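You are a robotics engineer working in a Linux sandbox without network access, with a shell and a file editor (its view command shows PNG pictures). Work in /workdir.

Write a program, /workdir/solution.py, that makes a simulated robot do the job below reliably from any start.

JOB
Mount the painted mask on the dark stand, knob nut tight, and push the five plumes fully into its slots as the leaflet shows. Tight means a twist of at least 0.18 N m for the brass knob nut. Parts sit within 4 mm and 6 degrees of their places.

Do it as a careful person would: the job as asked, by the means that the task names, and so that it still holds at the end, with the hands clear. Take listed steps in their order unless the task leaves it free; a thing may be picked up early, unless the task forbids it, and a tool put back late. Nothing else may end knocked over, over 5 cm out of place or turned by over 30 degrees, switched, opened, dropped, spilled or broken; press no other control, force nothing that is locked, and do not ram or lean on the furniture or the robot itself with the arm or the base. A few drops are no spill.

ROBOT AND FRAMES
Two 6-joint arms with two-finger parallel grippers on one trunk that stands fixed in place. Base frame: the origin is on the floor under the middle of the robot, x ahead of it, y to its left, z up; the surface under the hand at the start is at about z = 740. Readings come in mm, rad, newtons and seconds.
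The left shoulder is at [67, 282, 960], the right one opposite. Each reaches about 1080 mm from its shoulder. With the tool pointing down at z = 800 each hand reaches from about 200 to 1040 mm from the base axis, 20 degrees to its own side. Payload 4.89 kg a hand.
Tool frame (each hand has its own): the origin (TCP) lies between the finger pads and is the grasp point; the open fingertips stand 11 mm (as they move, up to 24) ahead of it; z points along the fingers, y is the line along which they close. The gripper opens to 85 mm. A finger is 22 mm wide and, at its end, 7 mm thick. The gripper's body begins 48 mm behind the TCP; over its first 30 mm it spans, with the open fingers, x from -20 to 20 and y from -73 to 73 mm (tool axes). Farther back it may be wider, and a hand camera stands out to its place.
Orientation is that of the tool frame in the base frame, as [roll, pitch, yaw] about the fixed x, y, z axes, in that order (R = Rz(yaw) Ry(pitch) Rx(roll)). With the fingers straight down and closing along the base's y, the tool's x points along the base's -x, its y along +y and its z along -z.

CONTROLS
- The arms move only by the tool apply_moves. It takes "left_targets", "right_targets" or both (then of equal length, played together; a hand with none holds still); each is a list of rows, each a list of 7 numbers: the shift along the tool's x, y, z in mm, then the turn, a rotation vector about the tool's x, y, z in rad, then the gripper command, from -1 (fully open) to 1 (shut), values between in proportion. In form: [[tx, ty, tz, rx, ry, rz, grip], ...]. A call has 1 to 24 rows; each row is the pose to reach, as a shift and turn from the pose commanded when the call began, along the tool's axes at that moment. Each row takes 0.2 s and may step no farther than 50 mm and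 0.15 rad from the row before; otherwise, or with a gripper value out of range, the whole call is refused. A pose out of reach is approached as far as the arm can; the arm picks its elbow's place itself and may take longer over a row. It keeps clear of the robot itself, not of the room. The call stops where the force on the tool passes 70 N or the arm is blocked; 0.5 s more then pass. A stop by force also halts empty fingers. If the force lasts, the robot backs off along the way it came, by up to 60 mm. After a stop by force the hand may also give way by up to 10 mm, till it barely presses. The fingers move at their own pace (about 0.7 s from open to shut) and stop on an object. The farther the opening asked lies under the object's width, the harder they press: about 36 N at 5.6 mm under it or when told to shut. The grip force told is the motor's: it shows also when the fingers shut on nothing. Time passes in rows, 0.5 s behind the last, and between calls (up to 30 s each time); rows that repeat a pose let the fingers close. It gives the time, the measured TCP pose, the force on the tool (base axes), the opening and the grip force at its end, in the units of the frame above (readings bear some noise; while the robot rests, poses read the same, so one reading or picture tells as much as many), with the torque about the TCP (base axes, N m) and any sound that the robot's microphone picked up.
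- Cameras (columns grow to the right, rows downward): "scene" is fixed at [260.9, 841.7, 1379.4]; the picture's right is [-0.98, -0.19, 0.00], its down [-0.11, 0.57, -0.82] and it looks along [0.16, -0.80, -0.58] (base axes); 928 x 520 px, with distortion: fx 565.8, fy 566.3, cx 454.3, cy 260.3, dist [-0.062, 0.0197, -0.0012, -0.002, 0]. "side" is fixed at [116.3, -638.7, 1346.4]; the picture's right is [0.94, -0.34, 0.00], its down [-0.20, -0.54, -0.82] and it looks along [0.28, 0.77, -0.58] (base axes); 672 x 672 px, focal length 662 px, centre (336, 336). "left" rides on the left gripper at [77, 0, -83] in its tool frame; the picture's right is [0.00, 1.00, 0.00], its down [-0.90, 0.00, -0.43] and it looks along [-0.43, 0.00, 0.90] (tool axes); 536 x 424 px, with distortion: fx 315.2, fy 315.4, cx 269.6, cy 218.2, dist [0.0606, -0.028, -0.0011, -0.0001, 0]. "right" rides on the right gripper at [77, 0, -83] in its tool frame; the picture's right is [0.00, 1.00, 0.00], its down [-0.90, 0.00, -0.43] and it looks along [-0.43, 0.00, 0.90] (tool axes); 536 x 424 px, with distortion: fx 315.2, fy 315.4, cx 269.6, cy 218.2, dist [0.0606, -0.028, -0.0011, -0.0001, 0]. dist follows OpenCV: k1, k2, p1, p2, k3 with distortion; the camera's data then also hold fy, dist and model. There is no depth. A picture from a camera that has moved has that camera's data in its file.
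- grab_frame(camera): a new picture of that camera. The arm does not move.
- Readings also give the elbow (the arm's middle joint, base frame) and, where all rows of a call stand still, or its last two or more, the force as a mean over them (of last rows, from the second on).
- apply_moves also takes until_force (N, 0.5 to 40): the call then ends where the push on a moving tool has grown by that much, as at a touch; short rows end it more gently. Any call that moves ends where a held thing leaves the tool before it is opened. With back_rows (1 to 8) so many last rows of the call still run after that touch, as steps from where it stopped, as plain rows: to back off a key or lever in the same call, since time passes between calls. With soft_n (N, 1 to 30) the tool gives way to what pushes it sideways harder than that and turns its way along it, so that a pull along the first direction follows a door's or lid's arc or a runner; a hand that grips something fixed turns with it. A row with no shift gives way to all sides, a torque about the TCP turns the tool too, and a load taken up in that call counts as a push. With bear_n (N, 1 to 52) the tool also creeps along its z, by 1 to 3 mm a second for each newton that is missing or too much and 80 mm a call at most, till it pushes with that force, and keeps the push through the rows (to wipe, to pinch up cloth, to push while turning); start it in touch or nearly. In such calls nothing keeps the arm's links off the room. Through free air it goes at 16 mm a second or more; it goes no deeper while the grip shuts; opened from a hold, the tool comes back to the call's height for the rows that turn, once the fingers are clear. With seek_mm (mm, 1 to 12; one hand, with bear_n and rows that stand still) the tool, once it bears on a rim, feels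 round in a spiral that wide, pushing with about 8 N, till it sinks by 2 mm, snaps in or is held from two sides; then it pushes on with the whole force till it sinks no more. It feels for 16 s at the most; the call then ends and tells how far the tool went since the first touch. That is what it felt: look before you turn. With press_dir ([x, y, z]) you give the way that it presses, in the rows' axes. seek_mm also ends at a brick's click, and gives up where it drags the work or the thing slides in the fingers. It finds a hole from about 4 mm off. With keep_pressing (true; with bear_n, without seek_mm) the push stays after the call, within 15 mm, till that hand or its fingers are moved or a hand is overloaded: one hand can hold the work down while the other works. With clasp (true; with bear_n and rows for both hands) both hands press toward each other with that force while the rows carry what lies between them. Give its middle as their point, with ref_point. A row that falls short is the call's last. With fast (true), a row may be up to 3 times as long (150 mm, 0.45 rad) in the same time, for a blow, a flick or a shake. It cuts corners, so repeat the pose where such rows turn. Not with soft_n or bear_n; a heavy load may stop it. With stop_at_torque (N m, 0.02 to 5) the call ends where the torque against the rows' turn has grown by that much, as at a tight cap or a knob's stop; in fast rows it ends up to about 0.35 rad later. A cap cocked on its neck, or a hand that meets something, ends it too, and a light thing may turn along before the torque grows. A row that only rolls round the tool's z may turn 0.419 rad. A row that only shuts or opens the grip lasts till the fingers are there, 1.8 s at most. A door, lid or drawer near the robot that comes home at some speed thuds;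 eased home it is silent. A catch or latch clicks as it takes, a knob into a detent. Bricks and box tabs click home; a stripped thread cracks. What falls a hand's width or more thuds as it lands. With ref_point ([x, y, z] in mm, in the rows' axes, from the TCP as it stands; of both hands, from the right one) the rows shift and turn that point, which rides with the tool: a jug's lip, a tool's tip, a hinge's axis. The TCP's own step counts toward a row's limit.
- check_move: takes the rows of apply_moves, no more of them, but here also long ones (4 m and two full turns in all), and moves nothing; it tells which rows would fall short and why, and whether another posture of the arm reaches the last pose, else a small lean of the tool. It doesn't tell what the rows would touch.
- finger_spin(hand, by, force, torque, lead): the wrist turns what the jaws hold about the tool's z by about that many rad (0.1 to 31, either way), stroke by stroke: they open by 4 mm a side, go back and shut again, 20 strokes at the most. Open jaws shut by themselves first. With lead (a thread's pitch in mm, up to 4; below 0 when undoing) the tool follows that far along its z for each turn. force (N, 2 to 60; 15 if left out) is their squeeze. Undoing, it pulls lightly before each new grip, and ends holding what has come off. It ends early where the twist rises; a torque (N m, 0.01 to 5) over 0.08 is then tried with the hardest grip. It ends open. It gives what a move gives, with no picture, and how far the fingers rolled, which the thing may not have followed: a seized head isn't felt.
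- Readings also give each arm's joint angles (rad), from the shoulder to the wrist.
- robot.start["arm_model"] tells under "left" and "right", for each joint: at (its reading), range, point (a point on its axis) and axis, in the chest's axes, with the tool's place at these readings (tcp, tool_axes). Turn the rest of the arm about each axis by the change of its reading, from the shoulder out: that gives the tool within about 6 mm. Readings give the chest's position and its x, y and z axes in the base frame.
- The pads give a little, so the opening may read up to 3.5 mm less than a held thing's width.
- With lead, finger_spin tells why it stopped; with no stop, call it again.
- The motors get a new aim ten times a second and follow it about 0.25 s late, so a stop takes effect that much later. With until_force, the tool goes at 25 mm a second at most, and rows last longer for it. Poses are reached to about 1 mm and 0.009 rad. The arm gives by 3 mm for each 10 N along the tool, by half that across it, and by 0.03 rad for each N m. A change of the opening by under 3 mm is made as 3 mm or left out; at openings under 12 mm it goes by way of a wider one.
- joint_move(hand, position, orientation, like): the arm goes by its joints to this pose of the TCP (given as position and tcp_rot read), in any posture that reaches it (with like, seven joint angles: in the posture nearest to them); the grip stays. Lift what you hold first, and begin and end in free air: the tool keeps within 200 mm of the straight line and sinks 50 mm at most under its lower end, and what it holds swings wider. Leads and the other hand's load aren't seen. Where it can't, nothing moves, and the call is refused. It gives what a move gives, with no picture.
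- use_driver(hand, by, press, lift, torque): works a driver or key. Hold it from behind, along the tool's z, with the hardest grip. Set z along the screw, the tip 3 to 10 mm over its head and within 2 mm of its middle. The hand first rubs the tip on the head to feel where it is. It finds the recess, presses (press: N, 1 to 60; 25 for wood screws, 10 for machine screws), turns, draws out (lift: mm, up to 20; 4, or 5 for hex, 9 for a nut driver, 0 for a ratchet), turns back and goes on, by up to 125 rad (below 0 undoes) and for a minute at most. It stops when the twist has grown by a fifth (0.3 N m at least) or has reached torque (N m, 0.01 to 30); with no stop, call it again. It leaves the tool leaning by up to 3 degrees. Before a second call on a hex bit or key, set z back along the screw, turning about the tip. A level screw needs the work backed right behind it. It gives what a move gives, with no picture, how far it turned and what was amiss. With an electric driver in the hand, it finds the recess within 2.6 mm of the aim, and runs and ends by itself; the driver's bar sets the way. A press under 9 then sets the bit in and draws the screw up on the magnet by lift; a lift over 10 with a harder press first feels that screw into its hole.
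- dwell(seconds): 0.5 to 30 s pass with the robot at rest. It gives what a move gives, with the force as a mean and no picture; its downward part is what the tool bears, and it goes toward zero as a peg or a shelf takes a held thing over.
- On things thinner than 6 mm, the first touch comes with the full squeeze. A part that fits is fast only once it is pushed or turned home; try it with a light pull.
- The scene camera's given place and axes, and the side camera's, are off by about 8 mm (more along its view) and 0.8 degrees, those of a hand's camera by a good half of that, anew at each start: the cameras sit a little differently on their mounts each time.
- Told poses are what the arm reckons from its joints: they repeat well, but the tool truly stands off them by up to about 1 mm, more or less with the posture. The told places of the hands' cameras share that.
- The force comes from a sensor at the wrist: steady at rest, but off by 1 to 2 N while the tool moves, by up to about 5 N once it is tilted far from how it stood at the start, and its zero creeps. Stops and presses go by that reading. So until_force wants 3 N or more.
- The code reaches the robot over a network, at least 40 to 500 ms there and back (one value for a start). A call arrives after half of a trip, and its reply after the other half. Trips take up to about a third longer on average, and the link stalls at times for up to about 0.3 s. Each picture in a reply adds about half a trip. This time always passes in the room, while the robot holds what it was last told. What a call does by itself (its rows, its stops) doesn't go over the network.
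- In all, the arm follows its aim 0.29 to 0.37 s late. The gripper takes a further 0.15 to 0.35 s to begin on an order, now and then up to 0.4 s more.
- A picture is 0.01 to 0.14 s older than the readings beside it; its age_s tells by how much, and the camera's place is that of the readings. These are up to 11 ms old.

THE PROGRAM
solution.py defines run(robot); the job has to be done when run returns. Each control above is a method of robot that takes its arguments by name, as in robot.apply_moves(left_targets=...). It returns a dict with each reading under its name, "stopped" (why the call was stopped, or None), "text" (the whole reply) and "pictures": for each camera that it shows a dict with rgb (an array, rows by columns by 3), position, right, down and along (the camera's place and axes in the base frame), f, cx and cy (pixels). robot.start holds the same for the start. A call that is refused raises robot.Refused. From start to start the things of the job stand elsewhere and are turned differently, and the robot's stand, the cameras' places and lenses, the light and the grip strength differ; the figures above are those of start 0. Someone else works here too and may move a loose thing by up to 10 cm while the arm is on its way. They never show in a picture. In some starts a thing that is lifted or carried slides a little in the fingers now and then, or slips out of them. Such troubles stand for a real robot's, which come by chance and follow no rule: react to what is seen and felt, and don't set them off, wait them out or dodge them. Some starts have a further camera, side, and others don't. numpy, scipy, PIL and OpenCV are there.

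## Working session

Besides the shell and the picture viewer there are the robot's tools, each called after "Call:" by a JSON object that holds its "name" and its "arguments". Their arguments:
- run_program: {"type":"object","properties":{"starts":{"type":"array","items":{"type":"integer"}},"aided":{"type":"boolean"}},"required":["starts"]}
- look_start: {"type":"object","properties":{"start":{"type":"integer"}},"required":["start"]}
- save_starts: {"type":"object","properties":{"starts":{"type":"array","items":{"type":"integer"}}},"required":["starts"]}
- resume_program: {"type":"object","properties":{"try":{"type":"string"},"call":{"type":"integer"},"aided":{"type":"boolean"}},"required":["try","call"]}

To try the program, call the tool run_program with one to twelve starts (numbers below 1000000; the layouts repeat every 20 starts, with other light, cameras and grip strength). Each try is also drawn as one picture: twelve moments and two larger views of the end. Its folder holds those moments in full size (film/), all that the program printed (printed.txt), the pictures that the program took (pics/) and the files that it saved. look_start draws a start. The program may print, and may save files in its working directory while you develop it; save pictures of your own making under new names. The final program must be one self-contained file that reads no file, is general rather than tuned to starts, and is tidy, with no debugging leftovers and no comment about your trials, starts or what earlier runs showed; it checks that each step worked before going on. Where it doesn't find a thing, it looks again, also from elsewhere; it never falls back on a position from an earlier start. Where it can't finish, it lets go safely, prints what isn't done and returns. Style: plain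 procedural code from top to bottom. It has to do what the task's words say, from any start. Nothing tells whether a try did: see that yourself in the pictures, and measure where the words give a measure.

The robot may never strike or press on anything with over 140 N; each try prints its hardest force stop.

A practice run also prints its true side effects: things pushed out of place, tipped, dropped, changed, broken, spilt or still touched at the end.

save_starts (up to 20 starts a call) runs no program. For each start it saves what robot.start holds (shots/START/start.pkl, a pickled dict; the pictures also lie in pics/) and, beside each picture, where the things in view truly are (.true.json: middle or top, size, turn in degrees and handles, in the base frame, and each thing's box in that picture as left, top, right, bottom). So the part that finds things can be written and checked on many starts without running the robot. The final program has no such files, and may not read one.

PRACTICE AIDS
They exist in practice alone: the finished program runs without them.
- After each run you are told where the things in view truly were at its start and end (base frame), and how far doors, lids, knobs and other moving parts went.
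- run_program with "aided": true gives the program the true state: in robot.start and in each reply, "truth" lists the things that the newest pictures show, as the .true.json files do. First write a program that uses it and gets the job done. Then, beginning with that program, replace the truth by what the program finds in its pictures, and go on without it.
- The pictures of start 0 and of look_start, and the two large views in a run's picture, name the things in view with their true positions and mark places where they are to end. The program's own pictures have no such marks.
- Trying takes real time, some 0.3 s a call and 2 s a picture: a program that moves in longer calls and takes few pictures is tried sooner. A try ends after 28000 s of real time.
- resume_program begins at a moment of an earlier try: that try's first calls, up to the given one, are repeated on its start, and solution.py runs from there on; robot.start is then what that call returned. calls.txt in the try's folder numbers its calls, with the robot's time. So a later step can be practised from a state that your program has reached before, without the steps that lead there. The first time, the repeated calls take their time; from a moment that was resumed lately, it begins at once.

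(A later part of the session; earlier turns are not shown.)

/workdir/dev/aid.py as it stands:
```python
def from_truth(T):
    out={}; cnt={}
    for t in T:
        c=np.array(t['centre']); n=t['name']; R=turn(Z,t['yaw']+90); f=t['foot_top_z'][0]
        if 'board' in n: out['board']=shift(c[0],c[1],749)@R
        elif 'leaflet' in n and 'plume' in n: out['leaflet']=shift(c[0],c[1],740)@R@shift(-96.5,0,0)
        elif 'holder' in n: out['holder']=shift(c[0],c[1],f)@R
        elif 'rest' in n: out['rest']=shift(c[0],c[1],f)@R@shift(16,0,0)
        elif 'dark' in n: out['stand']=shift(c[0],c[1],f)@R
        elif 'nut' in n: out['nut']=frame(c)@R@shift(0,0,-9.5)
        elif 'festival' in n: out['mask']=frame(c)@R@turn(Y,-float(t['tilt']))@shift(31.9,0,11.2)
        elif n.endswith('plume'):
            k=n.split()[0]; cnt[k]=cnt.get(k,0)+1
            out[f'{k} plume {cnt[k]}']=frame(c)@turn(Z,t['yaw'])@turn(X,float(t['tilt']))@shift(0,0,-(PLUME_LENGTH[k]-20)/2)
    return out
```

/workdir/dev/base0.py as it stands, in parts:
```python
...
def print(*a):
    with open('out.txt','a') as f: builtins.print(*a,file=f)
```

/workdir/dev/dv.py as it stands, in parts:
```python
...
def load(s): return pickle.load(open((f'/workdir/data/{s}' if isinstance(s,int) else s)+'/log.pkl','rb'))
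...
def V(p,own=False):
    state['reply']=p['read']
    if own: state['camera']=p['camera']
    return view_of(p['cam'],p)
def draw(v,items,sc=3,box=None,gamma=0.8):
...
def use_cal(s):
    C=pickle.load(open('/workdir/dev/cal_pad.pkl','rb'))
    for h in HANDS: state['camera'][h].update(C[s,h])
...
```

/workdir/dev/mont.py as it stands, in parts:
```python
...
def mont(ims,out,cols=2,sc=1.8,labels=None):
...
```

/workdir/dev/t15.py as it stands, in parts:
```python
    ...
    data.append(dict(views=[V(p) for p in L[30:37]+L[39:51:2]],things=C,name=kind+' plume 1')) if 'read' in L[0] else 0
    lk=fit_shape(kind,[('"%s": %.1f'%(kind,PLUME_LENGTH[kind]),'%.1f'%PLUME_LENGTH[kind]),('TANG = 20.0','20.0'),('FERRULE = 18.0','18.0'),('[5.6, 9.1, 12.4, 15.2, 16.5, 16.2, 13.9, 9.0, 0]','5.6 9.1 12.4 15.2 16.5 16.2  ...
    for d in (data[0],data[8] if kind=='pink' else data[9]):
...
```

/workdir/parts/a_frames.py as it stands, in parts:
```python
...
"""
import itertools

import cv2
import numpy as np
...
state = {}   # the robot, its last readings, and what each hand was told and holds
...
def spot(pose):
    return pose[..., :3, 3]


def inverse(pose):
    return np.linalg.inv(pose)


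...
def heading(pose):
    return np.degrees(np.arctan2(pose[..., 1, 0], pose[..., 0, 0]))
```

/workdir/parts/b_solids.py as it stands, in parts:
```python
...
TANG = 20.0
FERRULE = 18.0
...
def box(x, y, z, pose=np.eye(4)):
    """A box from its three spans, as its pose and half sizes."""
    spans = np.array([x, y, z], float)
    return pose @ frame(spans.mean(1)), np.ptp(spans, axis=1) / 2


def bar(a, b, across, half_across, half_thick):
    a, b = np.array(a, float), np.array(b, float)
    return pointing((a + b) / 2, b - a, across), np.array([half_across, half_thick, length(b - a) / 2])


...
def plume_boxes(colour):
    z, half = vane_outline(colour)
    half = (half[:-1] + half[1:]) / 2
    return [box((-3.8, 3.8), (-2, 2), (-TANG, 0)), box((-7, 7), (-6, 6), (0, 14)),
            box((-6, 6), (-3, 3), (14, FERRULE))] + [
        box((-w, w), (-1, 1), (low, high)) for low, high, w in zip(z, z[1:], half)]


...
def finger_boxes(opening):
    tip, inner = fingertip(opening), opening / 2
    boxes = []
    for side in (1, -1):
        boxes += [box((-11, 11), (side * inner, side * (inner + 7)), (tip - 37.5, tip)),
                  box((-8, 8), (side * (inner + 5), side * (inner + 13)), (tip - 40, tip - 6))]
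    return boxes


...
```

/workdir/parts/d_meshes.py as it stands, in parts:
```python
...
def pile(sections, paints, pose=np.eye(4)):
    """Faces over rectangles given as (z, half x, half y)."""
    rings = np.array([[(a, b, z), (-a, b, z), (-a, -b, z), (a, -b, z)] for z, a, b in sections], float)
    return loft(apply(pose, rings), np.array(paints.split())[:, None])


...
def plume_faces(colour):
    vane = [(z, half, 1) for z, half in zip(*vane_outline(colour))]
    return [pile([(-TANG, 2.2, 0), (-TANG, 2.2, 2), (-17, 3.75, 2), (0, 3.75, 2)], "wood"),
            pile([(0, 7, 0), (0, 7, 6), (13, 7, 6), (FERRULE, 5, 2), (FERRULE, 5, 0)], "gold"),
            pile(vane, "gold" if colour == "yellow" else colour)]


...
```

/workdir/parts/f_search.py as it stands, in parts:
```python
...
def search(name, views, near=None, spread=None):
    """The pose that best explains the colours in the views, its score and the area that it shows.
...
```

```bash
cd /workdir; cat dev/dv.py dev/t13.py dev/collect.py dev/mont.py dev/crop.py
```

```text
import sys,glob,pickle,time; sys.path.insert(0,'/workdir/dev')
for _f in sorted(glob.glob('/workdir/parts/*.py'))+['/workdir/dev/aid.py']: exec(compile(open(_f).read(),_f,'exec'))
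from mont import mont
np.set_printoptions(precision=2,suppress=True,linewidth=200)
def log(*a): print(*a)
def pz(T): return '(%.1f %.1f %.1f h%.1f t%.1f)'%(*spot(T),heading(T),tilt(T)) if T is not None else None
class _R: start=pickle.load(open('/workdir/shots/0/start.pkl','rb'))
wake_up(_R)
def load(s): return pickle.load(open((f'/workdir/data/{s}' if isinstance(s,int) else s)+'/log.pkl','rb'))
def told(p): return pointing(p['position'],p['along'],p['right'])
def sift_mount(s,L,h):
    C=pickle.load(open('/workdir/dev/cal_all.pkl','rb')); M=[]
    for p in L:
        if p['cam']==h: state['reply']=p['read']; M.append(as_six(inverse(tool_pose(h)@CAMERA_MOUNT)@told(p)))
    return CAMERA_MOUNT@nudge(np.mean(M,0))@nudge(C[s,h])
def V(p,own=False):
    state['reply']=p['read']
    if own: state['camera']=p['camera']
    return view_of(p['cam'],p)
def draw(v,items,sc=3,box=None,gamma=0.8):
    im=cv2.resize((255*np.clip(v['image'][:,:,::-1]/255.,0,1)**gamma).astype(np.uint8),None,fx=sc,fy=sc,interpolation=cv2.INTER_CUBIC)
    for look,T,col in items:
        if isinstance(look,str): look=LOOK[kind_of(look)]
        k=drawn_edges(v,look,T,np.zeros((0,3,3)))[0]
        for u in project(v,apply(T,look['edges'][k]))[0]: cv2.circle(im,tuple(np.round(((u+.5)*sc-.5)*8).astype(int)),8,col,-1,cv2.LINE_AA,3)
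    if box is not None:
        c,r=box; u=(project(v,np.array([c],float))[0][0]+.5)*sc; im=cv2.getRectSubPix(im,(int(2*r[0]*sc),int(2*r[1]*sc)),tuple(u))
    return im
def residuals(v,look,T,covers=np.zeros((0,3,3)),w=1.5):
    off=np.arange(-6,6.1,.5,dtype=np.float32); f,sl,wt,ch=edge_profiles(v,look,T,covers,off)
    if not len(ch): return np.zeros(0),np.zeros(0),sl,ch
    f[:,:3]=f[:,-3:]=0; k=np.clip((f*np.exp(-off**2/2/w**2)).argmax(1),2,len(off)-3); r=np.arange(len(k))[:,None]; kk=k[:,None]+np.arange(-2,3)
    return (f[r,kk]*off[kk]).sum(1)/(f[r,kk].sum(1)+1e-9),f[r[:,0],k],sl,ch
def use_cal(s):
    C=pickle.load(open('/workdir/dev/cal_pad.pkl','rb'))
    for h in HANDS: state['camera'][h].update(C[s,h])
NAMES=['board','leaflet','stand','holder','mask','rest','purple plume 1','pink plume 1','pink plume 2','yellow plume 1','yellow plume 2','nut']
def terr(n,P,truth):
    k=kind_of(n); T=from_truth(truth); best=(999,999)
    for m,Q in T.items():
        if kind_of(m)!=k: continue
        if k in PLUME_LENGTH:
            c=shift(0,0,(PLUME_LENGTH[k]-20)/2); a=(np.degrees(np.arctan2(P[1,2],P[0,2])-np.arctan2(Q[1,2],Q[0,2]))+90)%180-90
            best=min(best,(length(spot(P@c-Q@c)),np.hypot(a,tilt(P)-tilt(Q))))
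        elif k=='nut': c=shift(0,0,9.5); best=(length(spot(P@c-Q@c)),tilt(P))
        else:
            m={'stand':90,'holder':180}.get(k,360); best=(length(spot(P-Q)),np.hypot((heading(P)-heading(Q)+m/2)%m-m/2,tilt(P)-tilt(Q)))
    return best
from dv import *
out={}
for s in eval(sys.argv[1]):
    L=load(s); use_cal(s); things.clear(); vs=[V(p) for p in L if p['name']=='survey']; t0=time.time(); line=[]
    truth=list({(t['name'],tuple(np.round(np.array(t['centre'])/5))):t for p in L[:12] for t in p['truth']}.values())
    for n in NAMES:
        P,sc,ar=search(n,vs)
        if P is not None: things[n]=P; line.append('%s %.0f/%.0f q%.2f'%(n[:3],*terr(n,P,truth),sc/ar))
    print(s,' | '.join(line),'%.0fs'%(time.time()-t0),flush=True); pickle.dump(dict(things),open(f'dev/coarse_{s}.pkl','wb'))
def eye_poses(target,az,el,dist):
    az,el,dist,roll=grid(az,el,dist,[0,45,-45,90,-90,180])
    d=rows_of(np.sin(np.radians(el))*np.cos(np.radians(az)),np.sin(np.radians(el))*np.sin(np.radians(az)),-np.cos(np.radians(el)))
    a=np.radians(az+roll+90)
    return pointing(target-d*dist[:,None],d,rows_of(np.cos(a),np.sin(a),0))@inverse(CAMERA_MOUNT),d,dist,el
def shot(h,name):
    _Spy.name=name; state['robot'].grab_frame(camera=h)
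def run(robot):
    wake_up(robot); things.update(from_truth(robot.start['truth']))
    bx=things['board'][0,3]
    for h,ys in (('left',(150,420)),('right',(-300,-60))):
        for k,(x,y,el) in enumerate(((bx+70,ys[0],0),(bx-130,ys[0],22),(bx-130,ys[1],22),(bx+70,ys[1],0))):
            travel(h,pointing([x,y,1190],[np.sin(np.radians(el)),0,-np.cos(np.radians(el))],Y)@inverse(CAMERA_MOUNT)); shot(h,'survey')
            things.update({k:v for k,v in from_truth(_Spy.truth).items() if 'plume' not in k})
            if k==(0 if h=='left' else 3):
                for w in (50,18): set_opening(h,w); shot(h,'cal')
                set_opening(h,85)
    park('right')
    for name in ['stand','mask','nut']+[n for n in things if 'plume' in n]:
        h='right' if 'plume' in name else 'left'
        if h=='right': park('left')
        loc={'stand':[0,0,125],'mask':[-30,0,15],'nut':[0,0,10]}.get(name,[0,0,45]); tg=apply(things[name],np.array([loc],float))[0]; D=[]
        for k in range(3 if name in('stand','mask') else 2):
            G,d,dist,el=eye_poses(tg,range(0,360,30),[10,22,35],[150,180,210,250,290,330])
            cost=dist/100+abs(el-22)/40+(dist<(200 if h=='right' else 0))*5
            for o in D: cost+=10*(d@o>np.cos(np.radians(30)))
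            i=easiest(h,G,cost,20)
            try: travel(h,G[i])
            except Trouble as e: log('TROUBLE',e); continue
            D.append(d[i]); shot(h,name); log(name,dist[i],el[i],as_six(inverse(G[i])@tool_pose(h))*[1,1,1,57,57,57])
import sys,cv2,numpy as np,pickle
def mont(ims,out,cols=2,sc=1.8,labels=None):
    ims=[cv2.resize(i,None,fx=sc,fy=sc,interpolation=cv2.INTER_CUBIC if sc>1 else cv2.INTER_AREA) for i in ims]
    H=max(i.shape[0] for i in ims); W=max(i.shape[1] for i in ims)
    rows=(len(ims)+cols-1)//cols
    c=np.zeros((rows*H,cols*W,3),np.uint8)
    for k,i in enumerate(ims):
        if i.ndim==2: i=cv2.cvtColor(i,cv2.COLOR_GRAY2BGR)
        y,x=k//cols*H,k%cols*W
        c[y:y+i.shape[0],x:x+i.shape[1]]=i
        if labels: cv2.putText(c,str(labels[k]),(x+5,y+18),0,0.55,(0,0,255),1,cv2.LINE_AA)
    cv2.imwrite(out,c)
if __name__=='__main__':
    L=pickle.load(open(sys.argv[1]+'/log.pkl','rb'))
    idx=eval(sys.argv[2])
    if isinstance(idx,str): idx=[i for i,p in enumerate(L) if p['name'].startswith(idx)]
    mont([L[i]['rgb'][:,:,::-1] for i in idx],'dev/v.png',int(sys.argv[3]),float(sys.argv[4]),[f"{i} {L[i]['name']}" for i in idx])
import sys,pickle; sys.path.insert(0,'dev')
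from mont import *
L=pickle.load(open(sys.argv[1]+'/log.pkl','rb'))
idx=eval(sys.argv[2]); x0,y0,x1,y1=eval(sys.argv[3])
mont([L[i]['rgb'][y0:y1,x0:x1,::-1] for i in idx],'dev/v.png',int(sys.argv[4]),float(sys.argv[5]),[f"{i} {L[i]['name']}" for i in idx])
```

View /workdir/start0/pics/000_scene.png

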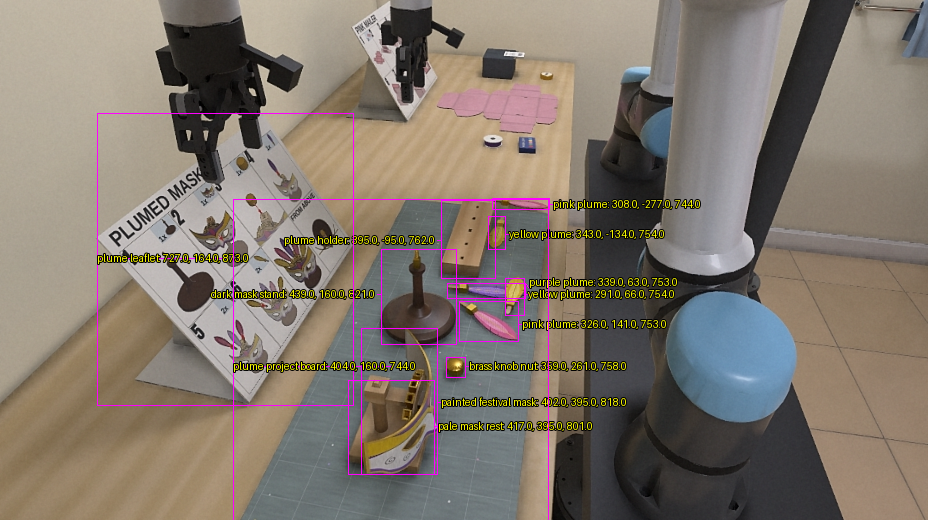

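View /workdir/start0/pics/000_left.png

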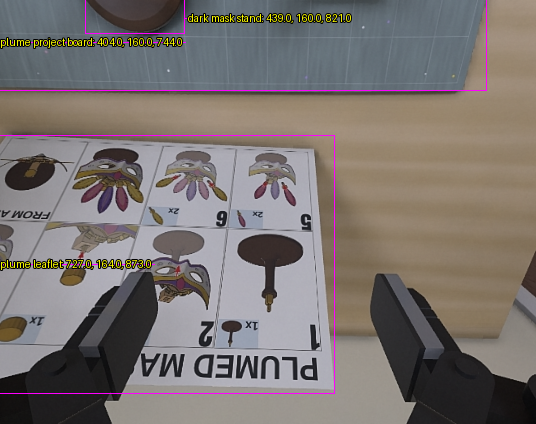

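```bash
cd /workdir && python3 - <<'E'
import re
def sub(f,a,b,n=1):
    s=open(f).read(); assert s.count(a)>=1,(f,a); open(f,'w').write(s.replace(a,b) if n==0 else s.replace(a,b,n))
open('dev/ed.py','w').write('''def sub(f,a,b):
    import glob
    f=glob.glob('/workdir/parts/'+f+'*')[0] if len(f)==1 else f
    s=open(f).read(); assert s.count(a)==1,(f,s.count(a),a); open(f,'w').write(s.replace(a,b))
def redef(f,name,new):
    import glob,re
    f=glob.glob('/workdir/parts/'+f+'*')[0]; s=open(f).read()
    m=re.search(r'^def '+name+r'\\(.*?(?=\\n\\n\\n|\\Z)',s,re.S|re.M); assert m,name
    open(f,'w').write(s[:m.start()]+new.strip('\\n')+s[m.end():] if new.strip() else s[:m.start()]+s[m.end()+3:])
''')
exec(open('dev/ed.py').read())
sub('a','import itertools\n\n','')
sub('b','[5.6, 9.1, 12.4, 15.2, 16.5, 16.2, 13.9, 9.0, 0]','[5.7, 9.2, 12.3, 15.0, 16.5, 15.7, 13.2, 9.2, 0]')
sub('b','box((-3.8, 3.8), (-2, 2), (-TANG, 0))','box((-3.6, 3.6), (-1.6, 1.6), (-TANG, 0))')
sub('b','box((-w, w), (-1, 1), (low, high))','box((-w, w), (-1.3, 1.3), (low, high))')
sub('b','''(side * (inner + 5), side * (inner + 13)), (tip - 40, tip - 6))]''','''(side * (inner + 5), side * (inner + 12)), (tip - 40, tip - 7)),
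                  bar((0, side * (inner + 8), tip - 11), (0, side * (inner + 28), tip - 47), X, 10, 4)]''')
sub('d','vane = [(z, half, 1) for','vane = [(z, half, 1.3) for')
sub('d','''pile([(-TANG, 2.2, 0), (-TANG, 2.2, 2), (-17, 3.75, 2), (0, 3.75, 2)], "wood"),
            pile([(0, 7, 0), (0, 7, 6), (13, 7, 6), (FERRULE, 5, 2), (FERRULE, 5, 0)], "gold"),''','''pile([(-TANG, 1.9, 0), (-TANG, 1.9, 1.5), (-17, 3.55, 1.5), (0, 3.55, 1.5)], "wood"),
            pile([(0, 7.1, 0), (0, 7.1, 5.9), (13, 7.1, 5.9), (FERRULE, 5.4, 1.4), (FERRULE, 5.4, 0)], "gold"),''')
E
cat dev/t14.py dev/t15.py | head -60; python3 - <<'E'
import sys; sys.path.insert(0,'/workdir/dev')
from dv import *
print(state['range'])
for s in range(19):
    L=load(s); T={}
    for p in L[:12]: T.update(from_truth(p['truth']))
    print(s,[ (n,round(float(heading(T[n])))) for n in ('board','stand','rest','mask','holder','leaflet')], spot(inverse(T['board'])@T['stand'])[:2].round(), spot(inverse(T['board'])@T['rest'])[:2].round(),spot(inverse(T['board'])@T['holder'])[:2].round())
E
```

```text
from dv import *
L=load('runs/010_start39'); use_cal(39); things.update(from_truth(L[12]['truth']))
vs=[V(L[i]) for i in range(10,16)]
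P,f=fit_edges(sights_of('mask',vs[4:]),things['mask'],[1,1,1,.01,.01,.01],4); print(f,pz(P),pz(things['mask']))
y,z=np.meshgrid(np.arange(-105,105,.25),np.arange(40,-70,-.25)); ims=[]
for k,v in enumerate(vs[:5]):
    if k==0: continue
    im=np.clip(sample(v['image'],project(v,apply(P,shell_point(y,z,-1.2 if k<4 else 1.2)))[0])[:,:,::-1]*1.3,0,255).astype(np.uint8).copy()
    im[::40,::4]=0; im[::4,20::40]=0; im[160]=0; im[:,420]=0
    for yy in np.arange(-94,95,2):
        for zz in (shell_top(yy),shell_bottom(yy)): cv2.circle(im,(int((yy+105)*4),int((40-zz)*4)),1,(0,0,255),-1)
    ims.append(im)
mont(ims,'dev/v.png',2,1.1)
from shape import *
ims=[]
for kind in sys.argv[1:]:
    data=[]
    for s in (1,3,7,10,12,13,16,18,2,17):
        L=load(s); use_cal(s); C=pickle.load(open(f'dev/coarse_{s}.pkl','rb')); T=L[0]['things']; n=kind+' plume '+('2' if s==2 and kind=='pink' else '1'); c=shift(0,0,40)
        m=min((k for k in T if kind in k),key=lambda k:length(spot(T[k]@c-C[n]@c)))
        data.append(dict(views=[V(p) for p in L if p['name']==m],things=C,name=n))
    L=load('runs/003_start0'); use_cal(0); C=pickle.load(open(f'dev/coarse_0.pkl','rb'))
    data.append(dict(views=[V(p) for p in L[30:37]+L[39:51:2]],things=C,name=kind+' plume 1')) if 'read' in L[0] else 0
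    lk=fit_shape(kind,[('"%s": %.1f'%(kind,PLUME_LENGTH[kind]),'%.1f'%PLUME_LENGTH[kind]),('TANG = 20.0','20.0'),('FERRULE = 18.0','18.0'),('[5.6, 9.1, 12.4, 15.2, 16.5, 16.2, 13.9, 9.0, 0]','5.6 9.1 12.4 15.2 16.5 16.2 13.9 9.0'),('(-TANG, 2.2, 0), (-TANG, 2.2, 2), (-17, 3.75, 2), (0, 3.75, 2)','2.2 2 17 3.75'),('(0, 7, 0), (0, 7, 6), (13, 7, 6), (FERRULE, 5, 2), (FERRULE, 5, 0)','7 6 13 5 2')],data,[3,3,3,.05,.05,.15],5,10)
    for d in (data[0],data[8] if kind=='pink' else data[9]):
        T=d['things'][d['name']]; ims.append(draw(d['views'][0],[(lk,T,(0,0,255))],3,(apply(T,np.array([[0,0,35.]]))[0],(105,105))))
mont(ims,'dev/v.png',3,1)
{'left': array([[-2.97,  2.97],
       [-1.66,  1.95],
       [ 0.03,  2.86],
       [-1.15,  4.76],
       [-2.97,  2.97],
       [-3.05,  3.05]]), 'right': array([[-2.97,  2.97],
       [-1.66,  1.95],
       [ 0.03,  2.86],
       [-1.15,  4.76],
       [-2.97,  2.97],
       [-3.05,  3.05]])}
0 [('board', 0), ('stand', 0), ('rest', 0), ('mask', 0), ('holder', 0), ('leaflet', -2)] [35.  0.] [ 29. 235.] [  -9. -255.]
1 [('board', 2), ('stand', 140), ('rest', 2), ('mask', 2), ('holder', 2), ('leaflet', -5)] [-13.  -6.] [ 29. 236.] [  -8. -255.]
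2 [('board', -2), ('stand', -18), ('rest', -2), ('mask', -2), ('holder', -2), ('leaflet', 4)] [-30. -42.] [ 32. 235.] [ -12. -255.]
3 [('board', 2), ('stand', 175), ('rest', 2), ('mask', 2), ('holder', 2), ('leaflet', 4)] [ 44. -32.] [ 29. 236.] [ -10. -255.]
4 [('board', 2), ('stand', 2), ('rest', 2), ('mask', 2), ('holder', 2), ('leaflet', 2)] [35. -0.] [ 29. 235.] [ -10. -255.]
5 [('board', -1), ('stand', 112), ('rest', -1), ('mask', -1), ('holder', -1), ('leaflet', -5)] [-7. -7.] [ 31. 234.] [ -11. -255.]
6 [('board', 0), ('stand', 53), ('rest', 0), ('mask', 0), ('holder', 0), ('leaflet', 3)] [-78. -14.] [ 28. 235.] [  -9. -255.]
7 [('board', -2), ('stand', -2), ('rest', -2), ('mask', -2), ('holder', -2), ('leaflet', 4)] [35.  0.] [ 28. 236.] [  -8. -254.]
8 [('board', 2), ('stand', -82), ('rest', 2), ('mask', 2), ('holder', 2), ('leaflet', 2)] [-14. -14.] [ 28. 235.] [  -8. -256.]
9 [('board', -1), ('stand', 22), ('rest', -1), ('mask', -1), ('holder', -1), ('leaflet', 0)] [-95.  -6.] [ 30. 235.] [  -9. -254.]
10 [('board', 1), ('stand', 1), ('rest', 1), ('mask', 1), ('holder', 1), ('leaflet', 15)] [35. -1.] [ 29. 235.] [  -9. -256.]
11 [('board', -1), ('stand', -102), ('rest', -1), ('mask', -1), ('holder', -1), ('leaflet', -3)] [-57.  49.] [ 31. 235.] [ -11. -254.]
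12 [('board', 1), ('stand', 1), ('rest', 1), ('mask', 1), ('holder', 1), ('leaflet', -4)] [35. -1.] [ 32. 235.] [ -12. -255.]
13 [('board', -1), ('stand', -1), ('rest', -1), ('mask', -1), ('holder', -1), ('leaflet', 5)] [35. -0.] [ 29. 235.] [  -8. -255.]
14 [('board', -2), ('stand', -2), ('rest', -2), ('mask', -2), ('holder', -2), ('leaflet', 10)] [35.  0.] [ 31. 235.] [ -12. -255.]
15 [('board', 0), ('stand', 165), ('rest', 0), ('mask', 0), ('holder', 0), ('leaflet', 1)] [-119.    6.] [ 30. 235.] [ -10. -255.]
16 [('board', 2), ('stand', 71), ('rest', 2), ('mask', 2), ('holder', 2), ('leaflet', 3)] [-13. -44.] [ 30. 235.] [ -11. -256.]
17 [('board', -1), ('stand', 147), ('rest', -1), ('mask', -1), ('holder', -1), ('leaflet', -7)] [ -2. -28.] [ 31. 235.] [ -11. -255.]
18 [('board', -1), ('stand', 55), ('rest', -1), ('mask', -1), ('holder', -1), ('leaflet', -6)] [-97. -15.] [ 29. 235.] [  -9. -255.]
```

```bash
cd /workdir && cat runs/010_start39/out.txt | cut -c1-400 | head -20; cat runs/005_start12/calls.txt | tail -22 | cut -c1-200; cat runs/005_start12/out.txt 2>/dev/null | tail -30 | cut -c1-330
```

```text
  25.9 c21 TROUBLE the right arm fell short of its aim
  27.5 c22 TROUBLE the right arm fell short of its aim
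 117.6 c74 Traceback (most recent call last):
  File "solution.py", line 1109, in run
    try: _run(_Spy(robot))
         ~~~~^^^^^^^^^^^^^
  File "solution.py", line 1080, in run
    travel('left',shift(600,50,1100)@turn(X,-a)@TOOL_DOWN); shot('left','nut')
    ~~~~~~^^^^^^^^^^^^^^^^^^^^^^^^^^^^^^^^^^^^^^^^^^^^^^^^
  File "solution.py", line 519, in travel
    raise Trouble(f"the {hand} arm finds no free way")
<run_path>.Trouble: the left arm finds no free way

 117.6 c74 END real 86 cpu 5 pictures 22
19 19.3 s grab_frame
20 21.6 s apply_moves
21 21.8 s grab_frame
22 23.4 s apply_moves
23 24.6 s apply_moves
24 24.8 s grab_frame
25 25.0 s grab_frame
26 27.1 s apply_moves
27 28.3 s apply_moves
28 34.1 s apply_moves
29 36.8 s apply_moves
30 38.6 s apply_moves
31 40.8 s apply_moves
32 42.0 s apply_moves
33 42.1 s grab_frame
34 43.7 s apply_moves
35 110.3 s finger_spin
36 110.4 s grab_frame
37 175.1 s finger_spin
38 175.2 s grab_frame
39 236.6 s finger_spin
40 236.7 s grab_frame
```

```bash
cd /workdir && export OMP_NUM_THREADS=1 OPENBLAS_NUM_THREADS=1 && python3 - <<'E'
import sys; sys.path.insert(0,'/workdir/dev')
from dv import *
ims=[];lab=[]
for s in (1,3,5,8):
    L=load(s); use_cal(s)
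    for i in (12,14):
        v=V(L[i]); T=from_truth(L[i]['truth'])['stand']
        ims.append(draw(v,[],1.6,(spot(T)+[0,0,55],(115,115)),0.55)); lab.append(f'{s} {heading(T):.0f}')
mont(ims,'dev/v.png',4,1,lab)
E
sed -n 18,26p runs/010_start39/calls.txt
```

```text
18 21.1 s grab_frame
19 23.8 s apply_moves
20 23.9 s grab_frame
21 25.9 s apply_moves
22 27.5 s apply_moves
23 28.8 s apply_moves
24 31.7 s apply_moves
25 33.3 s apply_moves
26 33.5 s grab_frame
```

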